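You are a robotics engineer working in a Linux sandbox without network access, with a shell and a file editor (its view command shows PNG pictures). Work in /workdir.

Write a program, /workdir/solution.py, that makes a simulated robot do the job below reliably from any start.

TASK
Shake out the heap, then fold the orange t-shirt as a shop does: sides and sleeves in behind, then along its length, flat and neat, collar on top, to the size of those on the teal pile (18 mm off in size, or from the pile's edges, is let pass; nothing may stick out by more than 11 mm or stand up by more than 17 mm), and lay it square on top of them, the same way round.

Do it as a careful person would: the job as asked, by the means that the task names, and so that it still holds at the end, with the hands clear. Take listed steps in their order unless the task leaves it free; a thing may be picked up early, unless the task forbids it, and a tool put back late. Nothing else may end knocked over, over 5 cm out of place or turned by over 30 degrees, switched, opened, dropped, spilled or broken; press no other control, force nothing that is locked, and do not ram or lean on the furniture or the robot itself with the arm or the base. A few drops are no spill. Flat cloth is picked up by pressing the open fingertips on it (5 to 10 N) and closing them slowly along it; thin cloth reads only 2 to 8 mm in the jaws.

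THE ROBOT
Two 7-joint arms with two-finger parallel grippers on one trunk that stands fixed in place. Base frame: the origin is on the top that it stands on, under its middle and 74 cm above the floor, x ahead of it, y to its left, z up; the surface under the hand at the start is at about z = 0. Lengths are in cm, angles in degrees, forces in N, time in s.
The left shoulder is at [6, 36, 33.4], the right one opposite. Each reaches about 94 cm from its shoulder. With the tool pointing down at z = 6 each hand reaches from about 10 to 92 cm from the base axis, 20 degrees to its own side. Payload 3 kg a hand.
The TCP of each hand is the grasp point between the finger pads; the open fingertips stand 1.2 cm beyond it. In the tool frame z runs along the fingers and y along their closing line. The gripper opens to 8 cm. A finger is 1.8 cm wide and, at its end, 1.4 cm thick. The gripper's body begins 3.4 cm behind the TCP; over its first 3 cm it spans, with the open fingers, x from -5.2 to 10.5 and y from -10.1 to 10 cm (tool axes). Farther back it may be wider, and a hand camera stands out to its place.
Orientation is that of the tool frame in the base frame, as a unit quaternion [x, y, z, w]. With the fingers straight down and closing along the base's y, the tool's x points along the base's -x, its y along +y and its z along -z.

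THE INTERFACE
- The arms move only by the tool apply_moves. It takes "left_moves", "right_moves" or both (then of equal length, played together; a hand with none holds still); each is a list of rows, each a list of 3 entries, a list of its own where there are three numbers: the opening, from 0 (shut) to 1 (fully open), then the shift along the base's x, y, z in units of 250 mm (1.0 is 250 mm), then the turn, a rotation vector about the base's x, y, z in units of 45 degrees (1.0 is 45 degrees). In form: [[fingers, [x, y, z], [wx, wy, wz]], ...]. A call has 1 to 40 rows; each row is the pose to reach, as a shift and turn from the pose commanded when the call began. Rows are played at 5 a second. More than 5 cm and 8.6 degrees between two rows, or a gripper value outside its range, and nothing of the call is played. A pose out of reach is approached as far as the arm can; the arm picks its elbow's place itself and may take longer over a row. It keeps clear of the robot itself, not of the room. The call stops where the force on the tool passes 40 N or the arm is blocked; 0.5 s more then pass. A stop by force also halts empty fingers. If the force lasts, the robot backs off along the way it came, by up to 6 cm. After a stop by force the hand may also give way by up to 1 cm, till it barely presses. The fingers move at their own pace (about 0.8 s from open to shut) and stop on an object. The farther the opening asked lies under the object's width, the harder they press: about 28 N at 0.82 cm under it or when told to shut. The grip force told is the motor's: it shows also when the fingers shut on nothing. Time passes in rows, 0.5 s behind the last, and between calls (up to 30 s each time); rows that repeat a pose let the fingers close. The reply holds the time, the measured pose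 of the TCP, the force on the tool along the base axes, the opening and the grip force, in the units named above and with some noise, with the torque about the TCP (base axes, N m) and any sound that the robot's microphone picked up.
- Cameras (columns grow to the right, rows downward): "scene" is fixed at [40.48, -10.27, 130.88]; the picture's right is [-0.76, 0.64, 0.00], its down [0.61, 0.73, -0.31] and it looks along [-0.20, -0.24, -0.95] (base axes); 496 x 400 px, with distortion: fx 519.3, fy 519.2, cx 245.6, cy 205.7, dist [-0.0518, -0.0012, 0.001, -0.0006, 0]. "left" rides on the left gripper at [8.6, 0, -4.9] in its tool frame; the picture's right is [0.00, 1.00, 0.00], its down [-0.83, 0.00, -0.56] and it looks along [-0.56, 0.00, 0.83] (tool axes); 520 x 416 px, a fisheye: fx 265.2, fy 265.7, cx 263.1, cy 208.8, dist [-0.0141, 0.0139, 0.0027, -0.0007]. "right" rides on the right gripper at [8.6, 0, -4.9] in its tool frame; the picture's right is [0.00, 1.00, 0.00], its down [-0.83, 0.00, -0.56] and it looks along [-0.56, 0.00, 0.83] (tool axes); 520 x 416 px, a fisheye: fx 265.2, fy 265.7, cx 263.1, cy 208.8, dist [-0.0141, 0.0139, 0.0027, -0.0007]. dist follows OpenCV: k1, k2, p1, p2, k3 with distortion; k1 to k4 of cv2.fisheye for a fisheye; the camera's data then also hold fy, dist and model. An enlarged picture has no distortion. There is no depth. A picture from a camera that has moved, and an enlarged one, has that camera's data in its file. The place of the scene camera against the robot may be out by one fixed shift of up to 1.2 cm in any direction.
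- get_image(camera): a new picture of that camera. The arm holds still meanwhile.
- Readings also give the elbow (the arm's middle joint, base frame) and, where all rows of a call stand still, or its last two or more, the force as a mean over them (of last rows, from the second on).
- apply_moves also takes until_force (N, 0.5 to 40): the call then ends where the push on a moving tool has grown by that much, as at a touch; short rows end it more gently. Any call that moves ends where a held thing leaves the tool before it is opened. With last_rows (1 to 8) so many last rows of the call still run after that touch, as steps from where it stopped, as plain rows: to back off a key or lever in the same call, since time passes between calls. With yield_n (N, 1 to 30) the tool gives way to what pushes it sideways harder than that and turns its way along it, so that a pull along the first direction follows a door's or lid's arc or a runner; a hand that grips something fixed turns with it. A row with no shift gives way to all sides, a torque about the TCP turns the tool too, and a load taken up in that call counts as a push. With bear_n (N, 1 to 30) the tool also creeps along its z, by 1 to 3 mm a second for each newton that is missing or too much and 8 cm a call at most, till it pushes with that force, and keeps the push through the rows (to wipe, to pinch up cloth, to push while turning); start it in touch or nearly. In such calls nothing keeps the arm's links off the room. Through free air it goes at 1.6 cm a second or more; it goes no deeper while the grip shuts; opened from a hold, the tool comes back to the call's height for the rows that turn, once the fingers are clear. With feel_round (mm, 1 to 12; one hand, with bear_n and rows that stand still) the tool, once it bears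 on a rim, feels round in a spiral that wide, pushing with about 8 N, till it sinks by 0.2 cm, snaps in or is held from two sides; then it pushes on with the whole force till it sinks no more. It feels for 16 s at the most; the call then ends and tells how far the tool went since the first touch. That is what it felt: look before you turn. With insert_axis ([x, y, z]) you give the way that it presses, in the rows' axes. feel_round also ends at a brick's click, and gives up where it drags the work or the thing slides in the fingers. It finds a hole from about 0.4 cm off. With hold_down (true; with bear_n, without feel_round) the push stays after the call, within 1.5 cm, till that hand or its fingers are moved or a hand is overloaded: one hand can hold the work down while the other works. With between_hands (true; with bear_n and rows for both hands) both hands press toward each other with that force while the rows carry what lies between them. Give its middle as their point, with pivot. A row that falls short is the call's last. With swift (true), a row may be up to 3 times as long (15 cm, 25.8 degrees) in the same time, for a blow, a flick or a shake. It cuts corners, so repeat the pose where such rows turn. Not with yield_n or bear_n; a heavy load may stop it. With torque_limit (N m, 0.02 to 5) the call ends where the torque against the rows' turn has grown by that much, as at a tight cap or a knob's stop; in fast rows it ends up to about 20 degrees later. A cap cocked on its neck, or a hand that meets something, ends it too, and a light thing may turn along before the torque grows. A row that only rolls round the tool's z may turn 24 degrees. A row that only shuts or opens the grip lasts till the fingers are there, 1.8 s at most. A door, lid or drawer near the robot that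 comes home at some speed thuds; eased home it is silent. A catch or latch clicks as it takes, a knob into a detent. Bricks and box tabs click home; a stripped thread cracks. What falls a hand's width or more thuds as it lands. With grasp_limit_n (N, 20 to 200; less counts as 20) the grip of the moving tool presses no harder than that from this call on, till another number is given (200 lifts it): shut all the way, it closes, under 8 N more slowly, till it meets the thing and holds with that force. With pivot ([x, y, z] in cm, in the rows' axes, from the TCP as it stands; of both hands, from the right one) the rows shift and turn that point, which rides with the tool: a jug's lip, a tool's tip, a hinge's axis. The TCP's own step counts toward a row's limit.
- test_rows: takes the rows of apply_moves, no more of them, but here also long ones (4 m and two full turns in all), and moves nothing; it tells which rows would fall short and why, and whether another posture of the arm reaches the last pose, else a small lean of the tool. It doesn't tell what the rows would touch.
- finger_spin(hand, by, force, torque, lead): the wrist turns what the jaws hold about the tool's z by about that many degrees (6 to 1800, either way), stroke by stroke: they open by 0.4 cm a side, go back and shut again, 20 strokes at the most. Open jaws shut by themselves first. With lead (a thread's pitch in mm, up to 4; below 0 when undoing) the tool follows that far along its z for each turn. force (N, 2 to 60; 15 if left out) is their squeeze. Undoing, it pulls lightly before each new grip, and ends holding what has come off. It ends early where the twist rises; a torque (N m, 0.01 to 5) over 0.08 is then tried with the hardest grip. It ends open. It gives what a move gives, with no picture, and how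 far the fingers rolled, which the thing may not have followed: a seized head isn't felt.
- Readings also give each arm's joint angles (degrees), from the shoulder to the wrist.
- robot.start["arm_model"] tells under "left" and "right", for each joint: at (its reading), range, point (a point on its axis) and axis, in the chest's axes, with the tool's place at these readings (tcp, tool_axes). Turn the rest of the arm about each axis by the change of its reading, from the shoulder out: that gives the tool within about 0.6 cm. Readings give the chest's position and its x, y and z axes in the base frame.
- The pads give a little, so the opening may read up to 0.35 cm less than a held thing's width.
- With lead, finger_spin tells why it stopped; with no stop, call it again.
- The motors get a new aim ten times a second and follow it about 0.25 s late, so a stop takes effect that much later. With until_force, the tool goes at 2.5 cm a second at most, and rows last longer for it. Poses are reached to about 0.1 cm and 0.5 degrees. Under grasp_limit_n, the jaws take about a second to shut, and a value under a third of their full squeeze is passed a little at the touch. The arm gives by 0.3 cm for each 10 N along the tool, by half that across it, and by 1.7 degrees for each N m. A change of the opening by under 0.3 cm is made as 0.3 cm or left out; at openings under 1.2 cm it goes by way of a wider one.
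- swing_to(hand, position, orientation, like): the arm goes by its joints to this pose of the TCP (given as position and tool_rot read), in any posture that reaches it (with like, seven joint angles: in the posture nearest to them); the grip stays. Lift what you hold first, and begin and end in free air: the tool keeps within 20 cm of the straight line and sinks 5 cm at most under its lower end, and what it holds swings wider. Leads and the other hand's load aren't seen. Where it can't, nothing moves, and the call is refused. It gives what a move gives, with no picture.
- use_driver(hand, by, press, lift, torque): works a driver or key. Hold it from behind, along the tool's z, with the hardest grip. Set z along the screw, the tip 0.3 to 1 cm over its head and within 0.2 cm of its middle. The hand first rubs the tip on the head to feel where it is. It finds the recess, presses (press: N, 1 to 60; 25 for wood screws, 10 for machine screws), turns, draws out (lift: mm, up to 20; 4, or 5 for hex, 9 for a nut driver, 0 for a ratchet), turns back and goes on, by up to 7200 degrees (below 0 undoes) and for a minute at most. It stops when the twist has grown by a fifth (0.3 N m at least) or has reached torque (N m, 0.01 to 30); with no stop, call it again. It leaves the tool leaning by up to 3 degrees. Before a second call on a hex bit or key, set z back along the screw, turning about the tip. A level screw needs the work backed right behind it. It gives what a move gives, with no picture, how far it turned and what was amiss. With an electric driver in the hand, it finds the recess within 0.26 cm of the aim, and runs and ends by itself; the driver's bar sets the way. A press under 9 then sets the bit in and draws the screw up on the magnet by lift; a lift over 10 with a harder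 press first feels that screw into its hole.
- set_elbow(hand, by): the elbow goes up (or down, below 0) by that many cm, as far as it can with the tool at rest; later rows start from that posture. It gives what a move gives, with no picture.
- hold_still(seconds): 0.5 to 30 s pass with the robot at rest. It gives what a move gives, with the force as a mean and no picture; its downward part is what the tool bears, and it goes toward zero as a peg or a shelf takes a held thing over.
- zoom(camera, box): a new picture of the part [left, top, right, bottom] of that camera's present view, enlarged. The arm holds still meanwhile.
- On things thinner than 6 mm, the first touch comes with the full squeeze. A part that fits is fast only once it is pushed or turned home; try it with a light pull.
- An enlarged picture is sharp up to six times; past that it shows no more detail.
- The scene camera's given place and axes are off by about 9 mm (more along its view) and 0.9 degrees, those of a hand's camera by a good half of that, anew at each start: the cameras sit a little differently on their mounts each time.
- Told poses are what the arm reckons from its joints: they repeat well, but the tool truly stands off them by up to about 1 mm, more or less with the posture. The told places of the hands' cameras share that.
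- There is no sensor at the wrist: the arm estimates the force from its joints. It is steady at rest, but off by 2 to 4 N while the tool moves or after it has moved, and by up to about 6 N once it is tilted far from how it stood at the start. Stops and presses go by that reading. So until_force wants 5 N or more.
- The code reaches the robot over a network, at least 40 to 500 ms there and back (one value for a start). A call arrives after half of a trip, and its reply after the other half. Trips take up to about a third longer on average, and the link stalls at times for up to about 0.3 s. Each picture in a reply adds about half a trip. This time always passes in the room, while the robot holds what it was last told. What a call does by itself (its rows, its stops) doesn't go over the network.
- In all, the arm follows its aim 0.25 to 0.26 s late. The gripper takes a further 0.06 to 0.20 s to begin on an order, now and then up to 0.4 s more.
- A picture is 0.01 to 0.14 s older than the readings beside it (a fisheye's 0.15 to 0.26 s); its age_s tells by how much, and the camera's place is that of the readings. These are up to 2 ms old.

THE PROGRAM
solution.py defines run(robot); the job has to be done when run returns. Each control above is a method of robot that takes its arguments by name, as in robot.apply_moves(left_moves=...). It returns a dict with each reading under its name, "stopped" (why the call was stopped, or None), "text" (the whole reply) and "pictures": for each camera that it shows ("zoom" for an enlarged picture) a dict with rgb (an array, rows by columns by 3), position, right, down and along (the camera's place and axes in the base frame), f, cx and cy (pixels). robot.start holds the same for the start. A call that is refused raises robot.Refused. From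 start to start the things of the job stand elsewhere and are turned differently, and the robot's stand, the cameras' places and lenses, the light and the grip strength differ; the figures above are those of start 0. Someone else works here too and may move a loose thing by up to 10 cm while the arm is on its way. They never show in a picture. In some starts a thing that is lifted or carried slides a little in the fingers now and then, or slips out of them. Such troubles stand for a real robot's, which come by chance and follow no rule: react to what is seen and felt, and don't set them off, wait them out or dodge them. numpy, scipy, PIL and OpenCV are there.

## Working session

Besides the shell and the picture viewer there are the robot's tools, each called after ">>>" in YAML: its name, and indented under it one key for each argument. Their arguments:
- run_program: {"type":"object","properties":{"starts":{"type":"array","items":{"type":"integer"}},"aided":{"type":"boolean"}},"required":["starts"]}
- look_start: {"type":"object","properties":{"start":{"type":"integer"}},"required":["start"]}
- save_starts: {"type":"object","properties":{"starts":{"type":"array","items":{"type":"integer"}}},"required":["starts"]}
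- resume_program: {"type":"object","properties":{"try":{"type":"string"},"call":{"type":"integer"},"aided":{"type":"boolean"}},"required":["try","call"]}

Start 0 reads:
time_s: 0.0
left_position: [59.15, -0.55, 28.97]
left_tool_rot: [0.0, 1.0, 0.0, 0.0]
left_force: [0.0, 0.0, 0.0]
left_moment: [0.0, 0.0, 0.0]
left_opening: 8.0
left_grip_force: 0.0
left_joint angles: [30.2, 18.8, 4.9, 99.6, -1.8, 61.6, 35.6]
left_elbow: [21.19, 26.39, 60.7]
right_position: [31.92, -45.2, 31.98]
right_tool_rot: [0.0, 1.0, 0.0, 0.0]
right_force: [0.0, 0.0, 0.0]
right_moment: [0.0, 0.0, 0.0]
right_opening: 8.0
right_grip_force: 0.0
right_joint angles: [6.2, -56.6, -23.6, 163.3, -20.5, 72.2, -0.7]
right_elbow: [-15.7, -41.71, 57.09]
chest position: [0.01, 0.0, 33.41]
chest axes: [[1.0, 0.0, 0.0], [0.0, 1.0, 0.0], [0.0, 0.0, 1.0]]
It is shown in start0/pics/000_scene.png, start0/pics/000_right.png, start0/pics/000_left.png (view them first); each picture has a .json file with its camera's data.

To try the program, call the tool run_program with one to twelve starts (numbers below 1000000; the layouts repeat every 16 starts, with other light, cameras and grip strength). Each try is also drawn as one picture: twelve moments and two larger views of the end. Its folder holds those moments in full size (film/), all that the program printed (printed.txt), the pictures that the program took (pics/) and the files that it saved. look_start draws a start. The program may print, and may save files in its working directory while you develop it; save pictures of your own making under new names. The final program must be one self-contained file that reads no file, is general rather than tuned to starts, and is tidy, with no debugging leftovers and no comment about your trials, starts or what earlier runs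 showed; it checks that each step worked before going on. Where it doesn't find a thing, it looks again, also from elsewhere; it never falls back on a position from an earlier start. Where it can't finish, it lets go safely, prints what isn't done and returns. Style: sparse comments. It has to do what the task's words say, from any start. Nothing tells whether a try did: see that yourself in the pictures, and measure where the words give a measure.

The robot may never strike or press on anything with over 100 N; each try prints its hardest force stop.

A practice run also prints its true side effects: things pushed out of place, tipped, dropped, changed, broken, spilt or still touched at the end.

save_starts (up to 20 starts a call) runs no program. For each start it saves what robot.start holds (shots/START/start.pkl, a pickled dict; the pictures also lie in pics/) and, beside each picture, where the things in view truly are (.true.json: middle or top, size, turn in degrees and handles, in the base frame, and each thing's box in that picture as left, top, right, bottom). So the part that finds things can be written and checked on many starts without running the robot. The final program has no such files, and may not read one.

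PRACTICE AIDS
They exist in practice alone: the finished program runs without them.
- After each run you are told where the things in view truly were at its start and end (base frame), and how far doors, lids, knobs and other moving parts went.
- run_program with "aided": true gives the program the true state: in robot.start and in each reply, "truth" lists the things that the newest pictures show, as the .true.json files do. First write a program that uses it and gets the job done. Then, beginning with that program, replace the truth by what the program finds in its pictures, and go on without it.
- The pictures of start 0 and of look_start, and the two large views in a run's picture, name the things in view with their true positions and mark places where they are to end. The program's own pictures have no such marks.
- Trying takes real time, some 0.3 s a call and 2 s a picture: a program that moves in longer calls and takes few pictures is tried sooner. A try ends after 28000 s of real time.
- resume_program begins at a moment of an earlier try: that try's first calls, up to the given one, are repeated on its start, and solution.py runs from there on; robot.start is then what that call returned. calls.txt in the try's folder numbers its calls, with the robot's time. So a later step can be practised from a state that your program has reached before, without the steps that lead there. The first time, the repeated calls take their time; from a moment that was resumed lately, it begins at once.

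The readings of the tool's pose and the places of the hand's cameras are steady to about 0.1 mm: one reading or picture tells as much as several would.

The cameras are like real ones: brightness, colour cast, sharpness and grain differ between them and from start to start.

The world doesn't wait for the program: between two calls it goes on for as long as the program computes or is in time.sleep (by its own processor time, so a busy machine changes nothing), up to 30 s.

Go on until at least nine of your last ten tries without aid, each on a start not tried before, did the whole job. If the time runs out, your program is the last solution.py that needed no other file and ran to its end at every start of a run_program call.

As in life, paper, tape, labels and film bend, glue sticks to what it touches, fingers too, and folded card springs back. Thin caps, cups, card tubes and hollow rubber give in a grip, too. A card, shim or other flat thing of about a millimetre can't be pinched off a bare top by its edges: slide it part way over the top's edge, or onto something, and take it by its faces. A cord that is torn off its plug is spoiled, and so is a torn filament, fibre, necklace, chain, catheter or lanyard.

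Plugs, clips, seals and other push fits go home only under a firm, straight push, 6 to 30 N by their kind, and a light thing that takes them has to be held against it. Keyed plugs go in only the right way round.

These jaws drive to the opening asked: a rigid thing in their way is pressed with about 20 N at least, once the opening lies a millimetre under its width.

```bash
cd /workdir; ls -laR . | head -50; cat start0/pics/*.json; nproc; free -g; python3 -c "import cv2, scipy, numpy; print(cv2.__version__, scipy.__version__, numpy.__version__)"; pip list 2>/dev/null
```

```text
.:
total 16
drwxr-xr-x  4 agent agent 4096 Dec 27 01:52 .
drwxr-xr-x 22 root  root  4096 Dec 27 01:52 ..
drwxr-xr-x  2 agent agent 4096 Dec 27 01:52 pics
drwxr-xr-x  3 agent agent 4096 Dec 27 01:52 start0

./pics:
total 8
drwxr-xr-x 2 agent agent 4096 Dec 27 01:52 .
drwxr-xr-x 4 agent agent 4096 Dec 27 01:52 ..

./start0:
total 12
drwxr-xr-x 3 agent agent 4096 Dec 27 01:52 .
drwxr-xr-x 4 agent agent 4096 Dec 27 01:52 ..
drwxr-xr-x 2 agent agent 4096 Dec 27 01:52 pics

./start0/pics:
total 892
drwxr-xr-x 2 agent agent   4096 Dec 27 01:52 .
drwxr-xr-x 3 agent agent   4096 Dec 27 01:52 ..
-rw-r--r-- 1 agent agent    267 Jan  1  1970 000_left.json
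-rw-r--r-- 1 agent agent 287852 Jan  1  1970 000_left.png
-rw-r--r-- 1 agent agent    270 Jan  1  1970 000_right.json
-rw-r--r-- 1 agent agent 297835 Jan  1  1970 000_right.png
-rw-r--r-- 1 agent agent    276 Jan  1  1970 000_scene.json
-rw-r--r-- 1 agent agent 302683 Jan  1  1970 000_scene.png
{"position": [50.65, -0.54, 33.91], "right": [0.0005, 1.0, 0.0014], "down": [0.827, -0.0011, 0.5622], "along": [0.5622, 0.0008, -0.827], "f": 265.2, "cx": 263.1, "cy": 208.8, "fy": 265.7, "dist": [-0.0141, 0.0139, 0.0027, -0.0007], "model": "fisheye", "age_s": 0.195}{"position": [23.22, -45.16, 36.95], "right": [0.0005, 1.0, 0.0017], "down": [0.8271, -0.0014, 0.5622], "along": [0.5622, 0.0011, -0.8271], "f": 265.2, "cx": 263.1, "cy": 208.8, "fy": 265.7, "dist": [-0.0141, 0.0139, 0.0027, -0.0007], "model": "fisheye", "age_s": 0.181}{"position": [40.48, -10.27, 130.88], "right": [-0.7644, 0.6448, 0.0], "down": [0.6127, 0.7264, -0.3112], "along": [-0.2006, -0.2379, -0.9503], "f": 519.3, "cx": 245.6, "cy": 205.7, "fy": 519.2, "dist": [-0.0518, -0.0012, 0.001, -0.0006, 0], "model": "radial", "age_s": 0.107}2
               total        used        free      shared  buff/cache   available
Mem:               3           0           3           0           0           3
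Swap:              0           0           0
4.12.0 1.16.1 2.3.5
```

View /workdir/start0/pics/000_scene.png

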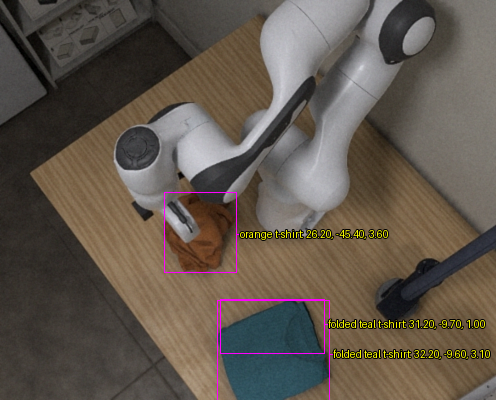

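View /workdir/start0/pics/000_left.png

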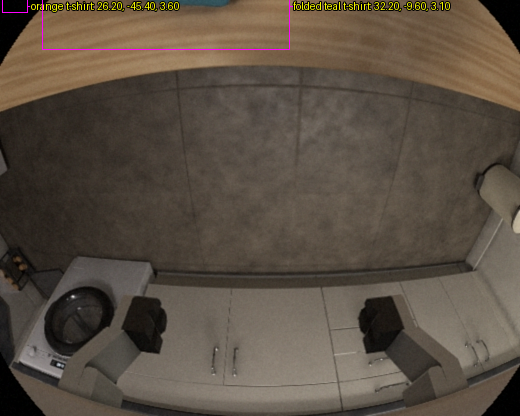

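View /workdir/start0/pics/000_right.png

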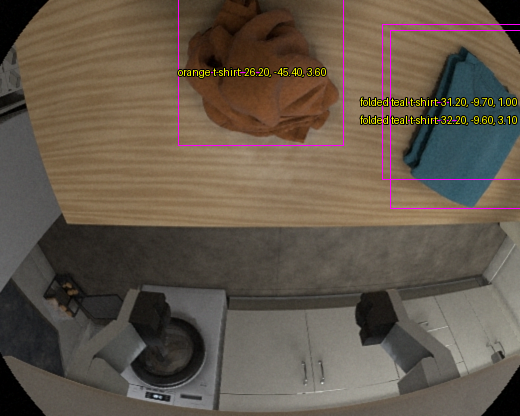

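>>> save_starts:
  starts: [0,1,2,3,4,5,6,7,8,9,10,11,12,13,14,15]

```text
shots/0: start.pkl, pics/000_scene.true.json, pics/000_right.true.json, pics/000_left.true.json
shots/1: start.pkl, pics/000_scene.true.json, pics/000_right.true.json, pics/000_left.true.json
shots/2: start.pkl, pics/000_scene.true.json, pics/000_right.true.json, pics/000_left.true.json
shots/3: start.pkl, pics/000_scene.true.json, pics/000_right.true.json, pics/000_left.true.json
shots/4: start.pkl, pics/000_scene.true.json, pics/000_right.true.json, pics/000_left.true.json
shots/5: start.pkl, pics/000_scene.true.json, pics/000_right.true.json, pics/000_left.true.json
shots/6: start.pkl, pics/000_scene.true.json, pics/000_right.true.json, pics/000_left.true.json
shots/7: start.pkl, pics/000_scene.true.json, pics/000_right.true.json, pics/000_left.true.json
shots/8: start.pkl, pics/000_scene.true.json, pics/000_right.true.json, pics/000_left.true.json
shots/9: start.pkl, pics/000_scene.true.json, pics/000_right.true.json, pics/000_left.true.json
shots/10: start.pkl, pics/000_scene.true.json, pics/000_right.true.json, pics/000_left.true.json
shots/11: start.pkl, pics/000_scene.true.json, pics/000_right.true.json, pics/000_left.true.json
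shots/12: start.pkl, pics/000_scene.true.json, pics/000_right.true.json, pics/000_left.true.json
shots/13: start.pkl, pics/000_scene.true.json, pics/000_right.true.json, pics/000_left.true.json
shots/14: start.pkl, pics/000_scene.true.json, pics/000_right.true.json, pics/000_left.true.json
shots/15: start.pkl, pics/000_scene.true.json, pics/000_right.true.json, pics/000_left.true.json
```

>>> look_start:
  start: 1

```text
time_s: 0.0
left_position: [55.27, -9.09, 35.18]
left_tool_rot: [0.0, 1.0, -0.001, 0.0]
left_force: [0.0, 0.0, 0.0]
left_moment: [0.0, 0.0, 0.0]
left_opening: 8.0
left_grip_force: 0.0
left_joint angles: [38.7, 20.8, 4.4, 87.5, -1.5, 71.8, 43.4]
left_elbow: [20.39, 23.69, 59.99]
right_position: [45.98, -50.79, 33.17]
right_tool_rot: [0.0, 1.0, 0.0, 0.0]
right_force: [0.0, 0.0, 0.0]
right_moment: [0.0, 0.0, 0.0]
right_opening: 8.0
right_grip_force: 0.2
right_joint angles: [-20.3, -20.9, 0.0, 140.8, 0.0, 60.1, -20.3]
right_elbow: [2.7, -34.8, 65.89]
chest position: [-0.0, 0.0, 33.39]
chest axes: [[1.0, -0.0002, 0.0], [0.0002, 1.0, 0.0], [0.0, 0.0, 1.0]]
pictures: runs/002_start1/pics/000_scene.png, runs/002_start1/pics/000_right.png, runs/002_start1/pics/000_left.png
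```

```bash
cd /workdir; ls -R shots/0; cat shots/0/pics/*.true.json; echo; python3 -c "
import pickle, json, numpy as np
d=pickle.load(open('shots/0/start.pkl','rb'))
for k,v in d.items():
    if k=='pictures':
        for c,p in v.items():
            print(c,{kk:(vv if kk!='rgb' else vv.shape) for kk,vv in p.items()})
    else: print(k,repr(v))
"
python3 - <<'E'
import pickle, numpy as np, cv2
for cam in ['scene','left','right']:
    ims=[]
    for i in range(16):
        d=pickle.load(open(f'shots/{i}/start.pkl','rb'))
        im=d['pictures'][cam]['rgb'][:,:,::-1].copy()
        im=cv2.resize(im,(496,400))
        cv2.putText(im,str(i),(5,25),0,0.9,(0,255,255),2)
        ims.append(im)
    g=np.vstack([np.hstack(ims[r*4:r*4+4]) for r in range(4)])
    cv2.imwrite(f'pics/all_{cam}.png',g)
E
```

```text
shots/0:
pics
start.pkl

shots/0/pics:
000_left.json
000_left.png
000_left.true.json
000_right.json
000_right.png
000_right.true.json
000_scene.json
000_scene.png
000_scene.true.json
{"time_s": 0.0, "things": [{"name": "orange t-shirt", "centre": [26.2, -45.4, 3.6], "corners": [[36.2, -39.1, 1.0], [28.7, -34.8, 1.2], [14.8, -46.4, 0.5], [23.2, -55.2, 0.2]], "top_z": 13.2, "own_corners": [[26.6, -38.1, 0.3], [28.3, -46.6, 2.0], [16.1, -47.0, 0.1], [33.9, -40.0, 0.1]], "lies_open": 0.17, "neck": [21.4, -54.7, 0.3], "box": [2, -29, 27, 12]}, {"name": "folded teal t-shirt", "centre": [32.2, -9.6, 3.1], "size": [21.5, 24.4, 2.1], "yaw": 72.0, "tilt": 0, "foot_top_z": [2.1, 4.1], "box": [42, -95, 289, 49]}, {"name": "folded teal t-shirt", "centre": [31.2, -9.7, 1.0], "size": [21.5, 24.4, 2.1], "yaw": 69.0, "tilt": 0, "foot_top_z": [-0.2, 2.2]}]}{"time_s": 0.0, "things": [{"name": "orange t-shirt", "centre": [26.2, -45.4, 3.6], "corners": [[36.2, -39.1, 1.0], [28.7, -34.8,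 1.2], [14.8, -46.4, 0.5], [23.2, -55.2, 0.2]], "top_z": 13.2, "own_corners": [[26.6, -38.1, 0.3], [28.3, -46.6, 2.0], [16.1, -47.0, 0.1], [33.9, -40.0, 0.1]], "lies_open": 0.17, "neck": [21.4, -54.7, 0.3], "box": [178, -6, 343, 145]}, {"name": "folded teal t-shirt", "centre": [32.2, -9.6, 3.1], "size": [21.5, 24.4, 2.1], "yaw": 72.0, "tilt": 0, "foot_top_z": [2.1, 4.1], "box": [390, 30, 532, 208]}, {"name": "folded teal t-shirt", "centre": [31.2, -9.7, 1.0], "size": [21.5, 24.4, 2.1], "yaw": 69.0, "tilt": 0, "foot_top_z": [-0.2, 2.2], "box": [382, 24, 521, 179]}]}{"time_s": 0.0, "things": [{"name": "orange t-shirt", "centre": [26.2, -45.4, 3.6], "corners": [[36.2, -39.1, 1.0], [28.7, -34.8, 1.2], [14.8, -46.4, 0.5], [23.2, -55.2, 0.2]], "top_z": 13.2, "own_corners": [[26.6, -38.1, 0.3], [28.3, -46.6, 2.0], [16.1, -47.0, 0.1], [33.9, -40.0, 0.1]], "lies_open": 0.17, "neck": [21.4, -54.7, 0.3], "box": [164, 192, 236, 272]}, {"name": "folded teal t-shirt", "centre": [32.2, -9.6, 3.1], "size": [21.5, 24.4, 2.1], "yaw": 72.0, "tilt": 0, "foot_top_z": [2.1, 4.1], "box": [217, 300, 329, 411]}, {"name": "folded teal t-shirt", "centre": [31.2, -9.7, 1.0], "size": [21.5, 24.4, 2.1], "yaw": 69.0, "tilt": 0, "foot_top_z": [-0.2, 2.2], "box": [220, 299, 324, 353]}]}
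stopped None
text 'time_s: 0.0\nleft_position: [59.15, -0.55, 28.97]\nleft_tool_rot: [0.0, 1.0, 0.0, 0.0]\nleft_force: [0.0, 0.0, 0.0]\nleft_moment: [0.0, 0.0, 0.0]\nleft_opening: 8.0\nleft_grip_force: 0.0\nleft_joint angles: [30.2, 18.8, 4.9, 99.6, -1.8, 61.6, 35.6]\nleft_elbow: [21.19, 26.39, 60.7]\nright_position: [31.92, -45.2, 31.98]\nright_tool_rot: [0.0, 1.0, 0.0, 0.0]\nright_force: [0.0, 0.0, 0.0]\nright_moment: [0.0, 0.0, 0.0]\nright_opening: 8.0\nright_grip_force: 0.0\nright_joint angles: [6.2, -56.6, -23.6, 163.3, -20.5, 72.2, -0.7]\nright_elbow: [-15.7, -41.71, 57.09]\nchest position: [0.01, 0.0, 33.41]\nchest axes: [[1.0, 0.0, 0.0], [0.0, 1.0, 0.0], [0.0, 0.0, 1.0]]'
time_s 0.0
left_position [59.15, -0.55, 28.97]
left_tool_rot [0.0, 1.0, 0.0, 0.0]
left_force [0.0, 0.0, 0.0]
left_moment [0.0, 0.0, 0.0]
left_opening 8.0
left_grip_force 0.0
left_joint angles [30.2, 18.8, 4.9, 99.6, -1.8, 61.6, 35.6]
left_elbow [21.19, 26.39, 60.7]
right_position [31.92, -45.2, 31.98]
right_tool_rot [0.0, 1.0, 0.0, 0.0]
right_force [0.0, 0.0, 0.0]
right_moment [0.0, 0.0, 0.0]
right_opening 8.0
right_grip_force 0.0
right_joint angles [6.2, -56.6, -23.6, 163.3, -20.5, 72.2, -0.7]
right_elbow [-15.7, -41.71, 57.09]
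chest position [0.01, 0.0, 33.41]
chest axes [[1.0, 0.0, 0.0], [0.0, 1.0, 0.0], [0.0, 0.0, 1.0]]
scene {'position': array([ 40.48, -10.27, 130.88]), 'right': array([-0.7644,  0.6448,  0.    ]), 'down': array([ 0.6127,  0.7264, -0.3112]), 'along': array([-0.2006, -0.2379, -0.9503]), 'f': 519.3, 'cx': 245.6, 'cy': 205.7, 'fy': 519.2, 'dist': array([-0.0518, -0.0012,  0.001 , -0.0006,  0.    ]), 'model': 'radial', 'age_s': 0.107, 'rgb': (400, 496, 3)}
right {'position': array([ 23.22, -45.16,  36.95]), 'right': array([5.0e-04, 1.0e+00, 1.7e-03]), 'down': array([ 0.8271, -0.0014,  0.5622]), 'along': array([ 0.5622,  0.0011, -0.8271]), 'f': 265.2, 'cx': 263.1, 'cy': 208.8, 'fy': 265.7, 'dist': array([-0.0141,  0.0139,  0.0027, -0.0007]), 'model': 'fisheye', 'age_s': 0.181, 'rgb': (416, 520, 3)}
left {'position': array([50.65, -0.54, 33.91]), 'right': array([5.0e-04, 1.0e+00, 1.4e-03]), 'down': array([ 0.827 , -0.0011,  0.5622]), 'along': array([ 5.622e-01,  8.000e-04, -8.270e-01]), 'f': 265.2, 'cx': 263.1, 'cy': 208.8, 'fy': 265.7, 'dist': array([-0.0141,  0.0139,  0.0027, -0.0007]), 'model': 'fisheye', 'age_s': 0.195, 'rgb': (416, 520, 3)}
arm_model {'left': {'at': [30.18, 18.84, 4.88, 99.61, -1.8, 61.62, 35.65], 'range': [[-164.0, 164.0], [-99.0, 99.0], [-164.0, 164.0], [6.0, 174.0], [-164.0, 164.0], [-33.0, 179.0], [-209.0, 119.0]], 'point': [[6.0, 36.0, 0.0], [6.0, 36.0, 0.0], [14.82, 30.87, 29.91], [21.19, 26.35, 27.26], [51.98, 4.59, 16.26], [51.98, 4.59, 16.26], [59.13, -0.54, 5.56]], 'axis': [[0.0, 0.0, -1.0], [0.5027, 0.8645, 0.0], [-0.2792, 0.1624, -0.9464], [0.5705, 0.8209, -0.0275], [-0.7149, 0.5128, 0.4753], [0.5829, 0.8126, 0.0001], [-0.0001, -0.0001, 1.0]], 'slides': [False, False, False, False, False, False, False], 'tcp': [59.14, -0.54, -4.44], 'tool_axes': [[-1.0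, 0.0001, -0.0001], [0.0001, 1.0, 0.0001], [0.0001, 0.0001, -1.0]]}, 'right': {'at': [6.22, -56.64, -23.57, 163.28, -20.52, 72.17, -0.73], 'range': [[-164.0, 164.0], [-99.0, 99.0], [-164.0, 164.0], [6.0, 174.0], [-164.0, 164.0], [-33.0, 179.0], [-209.0, 119.0]], 'point': [[6.0, -36.0, 0.0], [6.0, -36.0, 0.0], [-20.24, -38.86, 17.38], [-15.74, -41.69, 23.7], [23.14, -45.07, 19.29], [23.14, -45.07, 19.29], [31.93, -45.18, 8.58]], 'axis': [[0.0, 0.0, 1.0], [-0.1084, 0.9941, 0.0], [-0.8303, -0.0905, 0.55], [0.1192, 0.935, 0.3339], [0.9518, -0.012, -0.3064], [0.0127, 0.9999, 0.0003], [-0.0003, 0.0003, -1.0]], 'slides': [False, False, False, False, False, False, False], 'tcp': [31.93, -45.18, -1.42], 'tool_axes': [[-1.0, -0.0001, 0.0003], [-0.0001, 1.0, 0.0003], [-0.0003, 0.0003, -1.0]]}}
```

View /workdir/pics/all_scene.png

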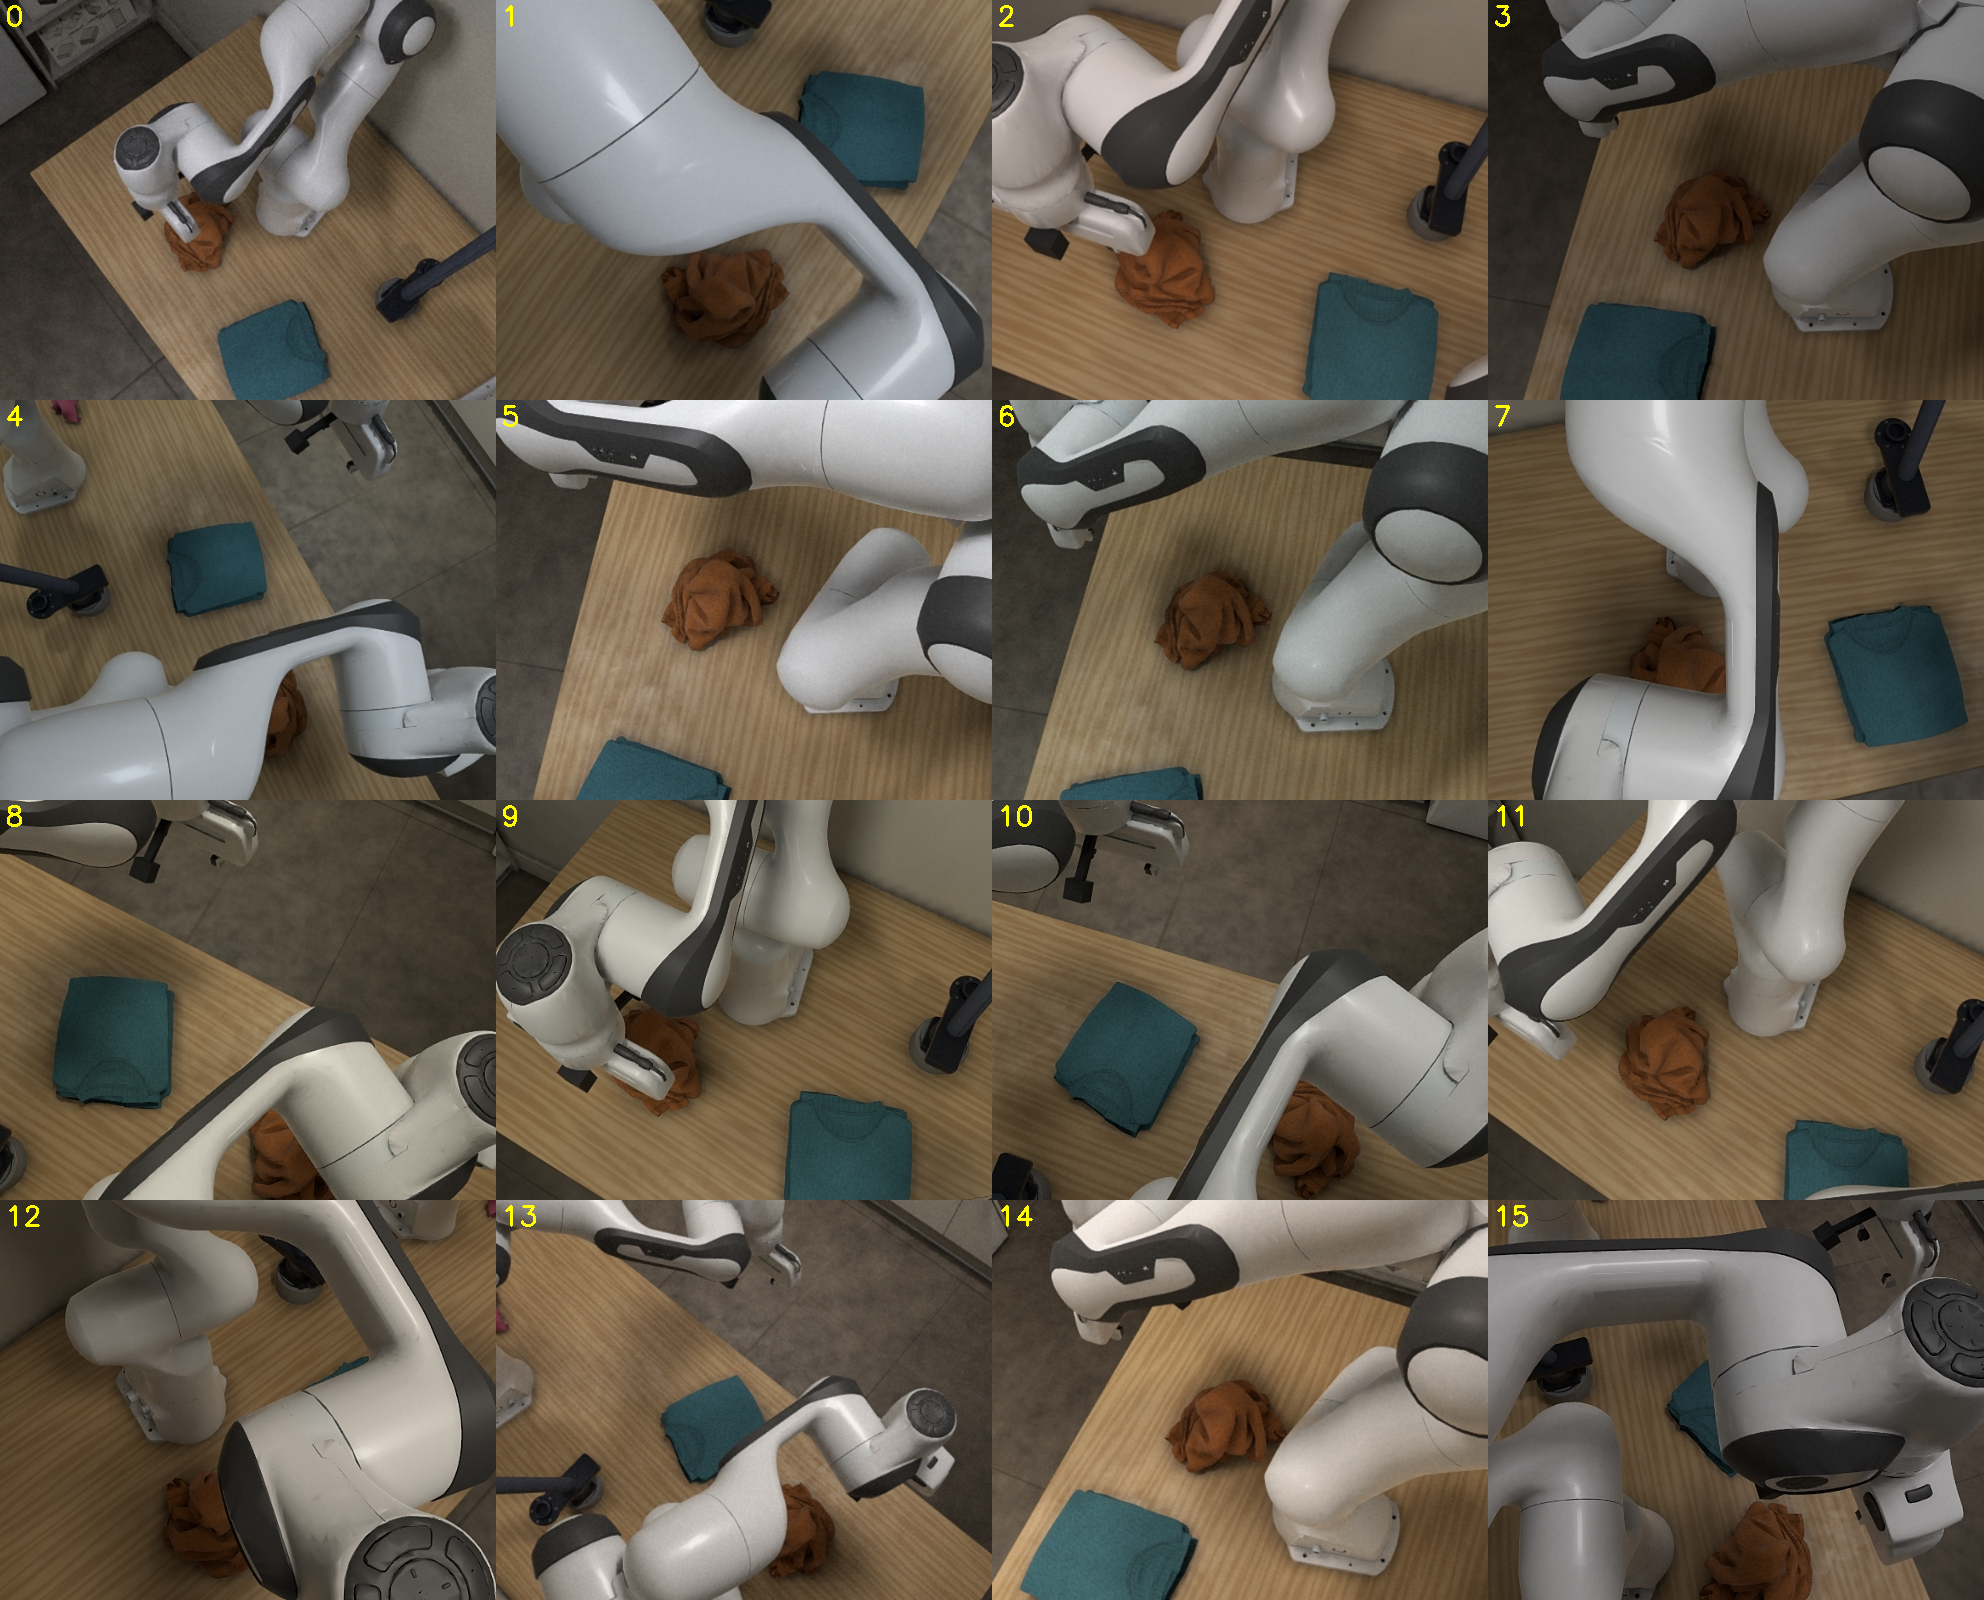

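```bash
cd /workdir; python3 - <<'E'
import pickle, json, numpy as np
for i in range(16):
    d=pickle.load(open(f'shots/{i}/start.pkl','rb'))
    print('---',i,d['left_position'],d['right_position'],d['pictures']['scene']['position'],d['pictures']['scene']['along'],d['pictures']['scene']['f'])
    seen={}
    for c in ['scene','left','right']:
        for t in json.load(open(f'shots/{i}/pics/000_{c}.true.json'))['things']:
            t.pop('box',None)
            seen[(t['name'],tuple(t['centre']))]=t
    for t in seen.values():
        t.pop('corners',None)
        print('   ',t)
E
```

```text
--- 0 [59.15, -0.55, 28.97] [31.92, -45.2, 31.98] [ 40.48 -10.27 130.88] [-0.2006 -0.2379 -0.9503] 519.3
    {'name': 'orange t-shirt', 'centre': [26.2, -45.4, 3.6], 'top_z': 13.2, 'own_corners': [[26.6, -38.1, 0.3], [28.3, -46.6, 2.0], [16.1, -47.0, 0.1], [33.9, -40.0, 0.1]], 'lies_open': 0.17, 'neck': [21.4, -54.7, 0.3]}
    {'name': 'folded teal t-shirt', 'centre': [32.2, -9.6, 3.1], 'size': [21.5, 24.4, 2.1], 'yaw': 72.0, 'tilt': 0, 'foot_top_z': [2.1, 4.1]}
    {'name': 'folded teal t-shirt', 'centre': [31.2, -9.7, 1.0], 'size': [21.5, 24.4, 2.1], 'yaw': 69.0, 'tilt': 0, 'foot_top_z': [-0.2, 2.2]}
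--- 1 [55.27, -9.09, 35.18] [45.98, -50.79, 33.17] [ 26.09 -44.92  94.37] [-0.0979  0.161  -0.9821] 519.3
    {'name': 'orange t-shirt', 'centre': [26.2, -45.4, 3.6], 'top_z': 13.2, 'own_corners': [[26.6, -38.1, 0.3], [28.3, -46.6, 2.0], [16.1, -47.0, 0.1], [33.9, -40.0, 0.1]], 'lies_open': 0.17, 'neck': [21.4, -54.7, 0.3]}
    {'name': 'folded teal t-shirt', 'centre': [32.4, -6.4, 3.1], 'size': [21.5, 24.4, 2.1], 'yaw': 115.0, 'tilt': 0, 'foot_top_z': [2.1, 4.1]}
    {'name': 'folded teal t-shirt', 'centre': [31.6, -7.3, 1.0], 'size': [21.5, 24.4, 2.1], 'yaw': 112.0, 'tilt': 0, 'foot_top_z': [-0.2, 2.2]}
--- 2 [54.71, -3.2, 29.84] [34.51, -49.01, 33.57] [ 52.37 -23.09  93.44] [-0.4083 -0.1445 -0.9013] 519.3
    {'name': 'orange t-shirt', 'centre': [26.2, -45.4, 3.6], 'top_z': 13.2, 'own_corners': [[26.6, -38.1, 0.3], [28.3, -46.6, 2.0], [16.1, -47.0, 0.1], [33.9, -40.0, 0.1]], 'lies_open': 0.17, 'neck': [21.4, -54.7, 0.3]}
    {'name': 'folded teal t-shirt', 'centre': [28.8, -6.2, 3.1], 'size': [21.5, 24.4, 2.1], 'yaw': 95.0, 'tilt': 0, 'foot_top_z': [2.1, 4.1]}
    {'name': 'folded teal t-shirt', 'centre': [27.6, -7.0, 1.0], 'size': [21.5, 24.4, 2.1], 'yaw': 93.0, 'tilt': 0, 'foot_top_z': [-0.2, 2.2]}
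--- 3 [48.54, -0.15, 31.06] [41.01, -53.27, 26.85] [15.44 -9.08 93.29] [ 0.0649 -0.3897 -0.9186] 519.3
    {'name': 'orange t-shirt', 'centre': [26.2, -45.4, 3.6], 'top_z': 13.2, 'own_corners': [[26.6, -38.1, 0.3], [28.3, -46.6, 2.0], [16.1, -47.0, 0.1], [33.9, -40.0, 0.1]], 'lies_open': 0.17, 'neck': [21.4, -54.7, 0.3]}
    {'name': 'folded teal t-shirt', 'centre': [33.7, -15.7, 3.1], 'size': [21.5, 24.4, 2.1], 'yaw': 91.0, 'tilt': 0, 'foot_top_z': [2.1, 4.1]}
    {'name': 'folded teal t-shirt', 'centre': [32.9, -16.2, 1.0], 'size': [21.5, 24.4, 2.1], 'yaw': 88.0, 'tilt': 0, 'foot_top_z': [-0.2, 2.2]}
--- 4 [57.44, -8.75, 37.27] [44.42, -50.38, 33.24] [ 25.93 -36.59  97.04] [ 0.0942  0.1758 -0.9799] 398.2
    {'name': 'orange t-shirt', 'centre': [26.2, -45.4, 3.6], 'top_z': 13.2, 'own_corners': [[26.6, -38.1, 0.3], [28.3, -46.6, 2.0], [16.1, -47.0, 0.1], [33.9, -40.0, 0.1]], 'lies_open': 0.17, 'neck': [21.4, -54.7, 0.3]}
    {'name': 'folded teal t-shirt', 'centre': [31.5, -8.3, 3.1], 'size': [21.5, 24.4, 2.1], 'yaw': 75.0, 'tilt': 0, 'foot_top_z': [2.1, 4.1]}
--- 5 [57.2, -1.37, 29.53] [42.31, -53.74, 37.64] [ 16.97 -16.88  95.91] [ 0.0437 -0.2763 -0.9601] 519.3
    {'name': 'orange t-shirt', 'centre': [26.2, -45.4, 3.6], 'top_z': 13.2, 'own_corners': [[26.6, -38.1, 0.3], [28.3, -46.6, 2.0], [16.1, -47.0, 0.1], [33.9, -40.0, 0.1]], 'lies_open': 0.17, 'neck': [21.4, -54.7, 0.3]}
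    {'name': 'folded teal t-shirt', 'centre': [32.0, -5.3, 3.1], 'size': [21.5, 24.4, 2.1], 'yaw': 78.0, 'tilt': 0, 'foot_top_z': [2.1, 4.1]}
    {'name': 'folded teal t-shirt', 'centre': [31.1, -5.0, 1.0], 'size': [21.5, 24.4, 2.1], 'yaw': 76.0, 'tilt': 0, 'foot_top_z': [-0.2, 2.2]}
--- 6 [55.18, -2.21, 36.56] [44.01, -50.03, 27.62] [15.19 -6.01 93.88] [ 0.0661 -0.4235 -0.9035] 519.3
    {'name': 'orange t-shirt', 'centre': [26.2, -45.4, 3.6], 'top_z': 13.2, 'own_corners': [[26.6, -38.1, 0.3], [28.3, -46.6, 2.0], [16.1, -47.0, 0.1], [33.9, -40.0, 0.1]], 'lies_open': 0.17, 'neck': [21.4, -54.7, 0.3]}
    {'name': 'folded teal t-shirt', 'centre': [32.5, -4.5, 3.1], 'size': [21.5, 24.4, 2.1], 'yaw': 107.0, 'tilt': 0, 'foot_top_z': [2.1, 4.1]}
    {'name': 'folded teal t-shirt', 'centre': [31.5, -5.8, 1.0], 'size': [21.5, 24.4, 2.1], 'yaw': 104.0, 'tilt': 0, 'foot_top_z': [-0.2, 2.2]}
--- 7 [58.31, -9.5, 26.75] [43.79, -50.97, 32.0] [ 35.6  -38.14  94.36] [-0.2276  0.0421 -0.9728] 519.3
    {'name': 'orange t-shirt', 'centre': [26.2, -45.4, 3.6], 'top_z': 13.2, 'own_corners': [[26.6, -38.1, 0.3], [28.3, -46.6, 2.0], [16.1, -47.0, 0.1], [33.9, -40.0, 0.1]], 'lies_open': 0.17, 'neck': [21.4, -54.7, 0.3]}
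    {'name': 'folded teal t-shirt', 'centre': [33.7, -8.3, 3.1], 'size': [21.5, 24.4, 2.1], 'yaw': 92.0, 'tilt': 0, 'foot_top_z': [2.1, 4.1]}
    {'name': 'folded teal t-shirt', 'centre': [32.8, -8.8, 1.0], 'size': [21.5, 24.4, 2.1], 'yaw': 90.0, 'tilt': 0, 'foot_top_z': [-0.2, 2.2]}
--- 8 [55.11, -10.98, 32.38] [35.36, -50.95, 30.44] [ 22.91 -37.03  93.53] [ 0.2507  0.13   -0.9593] 505.2
    {'name': 'orange t-shirt', 'centre': [26.2, -45.4, 3.6], 'top_z': 13.2, 'own_corners': [[26.6, -38.1, 0.3], [28.3, -46.6, 2.0], [16.1, -47.0, 0.1], [33.9, -40.0, 0.1]], 'lies_open': 0.17, 'neck': [21.4, -54.7, 0.3]}
    {'name': 'folded teal t-shirt', 'centre': [29.1, -6.9, 3.1], 'size': [21.5, 24.4, 2.1], 'yaw': 117.0, 'tilt': 0, 'foot_top_z': [2.1, 4.1]}
    {'name': 'folded teal t-shirt', 'centre': [28.4, -7.7, 1.0], 'size': [21.5, 24.4, 2.1], 'yaw': 114.0, 'tilt': 0, 'foot_top_z': [-0.2, 2.2]}
--- 9 [53.91, -4.26, 28.03] [35.82, -42.46, 27.2] [ 45.57 -18.65  92.16] [-0.3431 -0.1906 -0.9198] 519.3
    {'name': 'orange t-shirt', 'centre': [26.2, -45.4, 3.6], 'top_z': 13.2, 'own_corners': [[26.6, -38.1, 0.3], [28.3, -46.6, 2.0], [16.1, -47.0, 0.1], [33.9, -40.0, 0.1]], 'lies_open': 0.17, 'neck': [21.4, -54.7, 0.3]}
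    {'name': 'folded teal t-shirt', 'centre': [27.8, -6.1, 3.1], 'size': [21.5, 24.4, 2.1], 'yaw': 111.0, 'tilt': 0, 'foot_top_z': [2.1, 4.1]}
    {'name': 'folded teal t-shirt', 'centre': [27.0, -7.2, 1.0], 'size': [21.5, 24.4, 2.1], 'yaw': 108.0, 'tilt': 0, 'foot_top_z': [-0.2, 2.2]}
--- 10 [50.91, -7.19, 35.25] [35.44, -48.76, 37.26] [ 17.92 -34.4   93.3 ] [ 0.2728  0.0866 -0.9582] 490.3
    {'name': 'orange t-shirt', 'centre': [26.2, -45.4, 3.6], 'top_z': 13.2, 'own_corners': [[26.6, -38.1, 0.3], [28.3, -46.6, 2.0], [16.1, -47.0, 0.1], [33.9, -40.0, 0.1]], 'lies_open': 0.17, 'neck': [21.4, -54.7, 0.3]}
    {'name': 'folded teal t-shirt', 'centre': [29.6, -9.3, 3.1], 'size': [21.5, 24.4, 2.1], 'yaw': 78.0, 'tilt': 0, 'foot_top_z': [2.1, 4.1]}
    {'name': 'folded teal t-shirt', 'centre': [28.7, -9.0, 1.0], 'size': [21.5, 24.4, 2.1], 'yaw': 75.0, 'tilt': 0, 'foot_top_z': [-0.2, 2.2]}
--- 11 [55.03, -10.11, 30.2] [40.0, -55.21, 33.29] [ 46.75 -18.6   93.34] [-0.3575 -0.2178 -0.9082] 519.3
    {'name': 'orange t-shirt', 'centre': [26.2, -45.4, 3.6], 'top_z': 13.2, 'own_corners': [[26.6, -38.1, 0.3], [28.3, -46.6, 2.0], [16.1, -47.0, 0.1], [33.9, -40.0, 0.1]], 'lies_open': 0.17, 'neck': [21.4, -54.7, 0.3]}
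    {'name': 'folded teal t-shirt', 'centre': [30.3, -5.4, 3.1], 'size': [21.5, 24.4, 2.1], 'yaw': 116.0, 'tilt': 0, 'foot_top_z': [2.1, 4.1]}
    {'name': 'folded teal t-shirt', 'centre': [29.6, -6.2, 1.0], 'size': [21.5, 24.4, 2.1], 'yaw': 113.0, 'tilt': 0, 'foot_top_z': [-0.2, 2.2]}
--- 12 [57.56, -7.01, 28.92] [46.62, -49.56, 37.72] [ 42.21 -56.31  89.53] [-0.3083  0.2921 -0.9053] 519.3
    {'name': 'orange t-shirt', 'centre': [26.2, -45.4, 3.6], 'top_z': 13.2, 'own_corners': [[26.6, -38.1, 0.3], [28.3, -46.6, 2.0], [16.1, -47.0, 0.1], [33.9, -40.0, 0.1]], 'lies_open': 0.17, 'neck': [21.4, -54.7, 0.3]}
    {'name': 'folded teal t-shirt', 'centre': [31.0, -14.9, 3.1], 'size': [21.5, 24.4, 2.1], 'yaw': 82.0, 'tilt': 0, 'foot_top_z': [2.1, 4.1]}
    {'name': 'folded teal t-shirt', 'centre': [30.1, -14.5, 1.0], 'size': [21.5, 24.4, 2.1], 'yaw': 79.0, 'tilt': 0, 'foot_top_z': [-0.2, 2.2]}
--- 13 [61.16, -4.0, 29.21] [43.27, -48.45, 33.73] [ 11.5  -43.01 127.89] [ 0.238   0.2098 -0.9483] 519.3
    {'name': 'orange t-shirt', 'centre': [26.2, -45.4, 3.6], 'top_z': 13.2, 'own_corners': [[26.6, -38.1, 0.3], [28.3, -46.6, 2.0], [16.1, -47.0, 0.1], [33.9, -40.0, 0.1]], 'lies_open': 0.17, 'neck': [21.4, -54.7, 0.3]}
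    {'name': 'folded teal t-shirt', 'centre': [32.9, -14.5, 3.1], 'size': [21.5, 24.4, 2.1], 'yaw': 70.0, 'tilt': 0, 'foot_top_z': [2.1, 4.1]}
    {'name': 'folded teal t-shirt', 'centre': [31.9, -14.7, 1.0], 'size': [21.5, 24.4, 2.1], 'yaw': 67.0, 'tilt': 0, 'foot_top_z': [-0.2, 2.2]}
--- 14 [52.08, -0.86, 30.01] [42.09, -46.9, 28.07] [ 8.96 -6.41 88.91] [ 0.1684 -0.4406 -0.8818] 519.3
    {'name': 'orange t-shirt', 'centre': [26.2, -45.4, 3.6], 'top_z': 13.2, 'own_corners': [[26.6, -38.1, 0.3], [28.3, -46.6, 2.0], [16.1, -47.0, 0.1], [33.9, -40.0, 0.1]], 'lies_open': 0.17, 'neck': [21.4, -54.7, 0.3]}
    {'name': 'folded teal t-shirt', 'centre': [35.1, -14.7, 3.1], 'size': [21.5, 24.4, 2.1], 'yaw': 91.0, 'tilt': 0, 'foot_top_z': [2.1, 4.1]}
    {'name': 'folded teal t-shirt', 'centre': [34.2, -15.1, 1.0], 'size': [21.5, 24.4, 2.1], 'yaw': 88.0, 'tilt': 0, 'foot_top_z': [-0.2, 2.2]}
--- 15 [54.95, -10.65, 30.99] [36.16, -41.62, 36.83] [ 21.48 -52.23  86.99] [ 0.1167  0.3852 -0.9154] 470.3
    {'name': 'orange t-shirt', 'centre': [26.2, -45.4, 3.6], 'top_z': 13.2, 'own_corners': [[26.6, -38.1, 0.3], [28.3, -46.6, 2.0], [16.1, -47.0, 0.1], [33.9, -40.0, 0.1]], 'lies_open': 0.17, 'neck': [21.4, -54.7, 0.3]}
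    {'name': 'folded teal t-shirt', 'centre': [32.2, -14.9, 3.1], 'size': [21.5, 24.4, 2.1], 'yaw': 121.0, 'tilt': 0, 'foot_top_z': [2.1, 4.1]}
    {'name': 'folded teal t-shirt', 'centre': [31.6, -15.8, 1.0], 'size': [21.5, 24.4, 2.1], 'yaw': 118.0, 'tilt': 0, 'foot_top_z': [-0.2, 2.2]}
```

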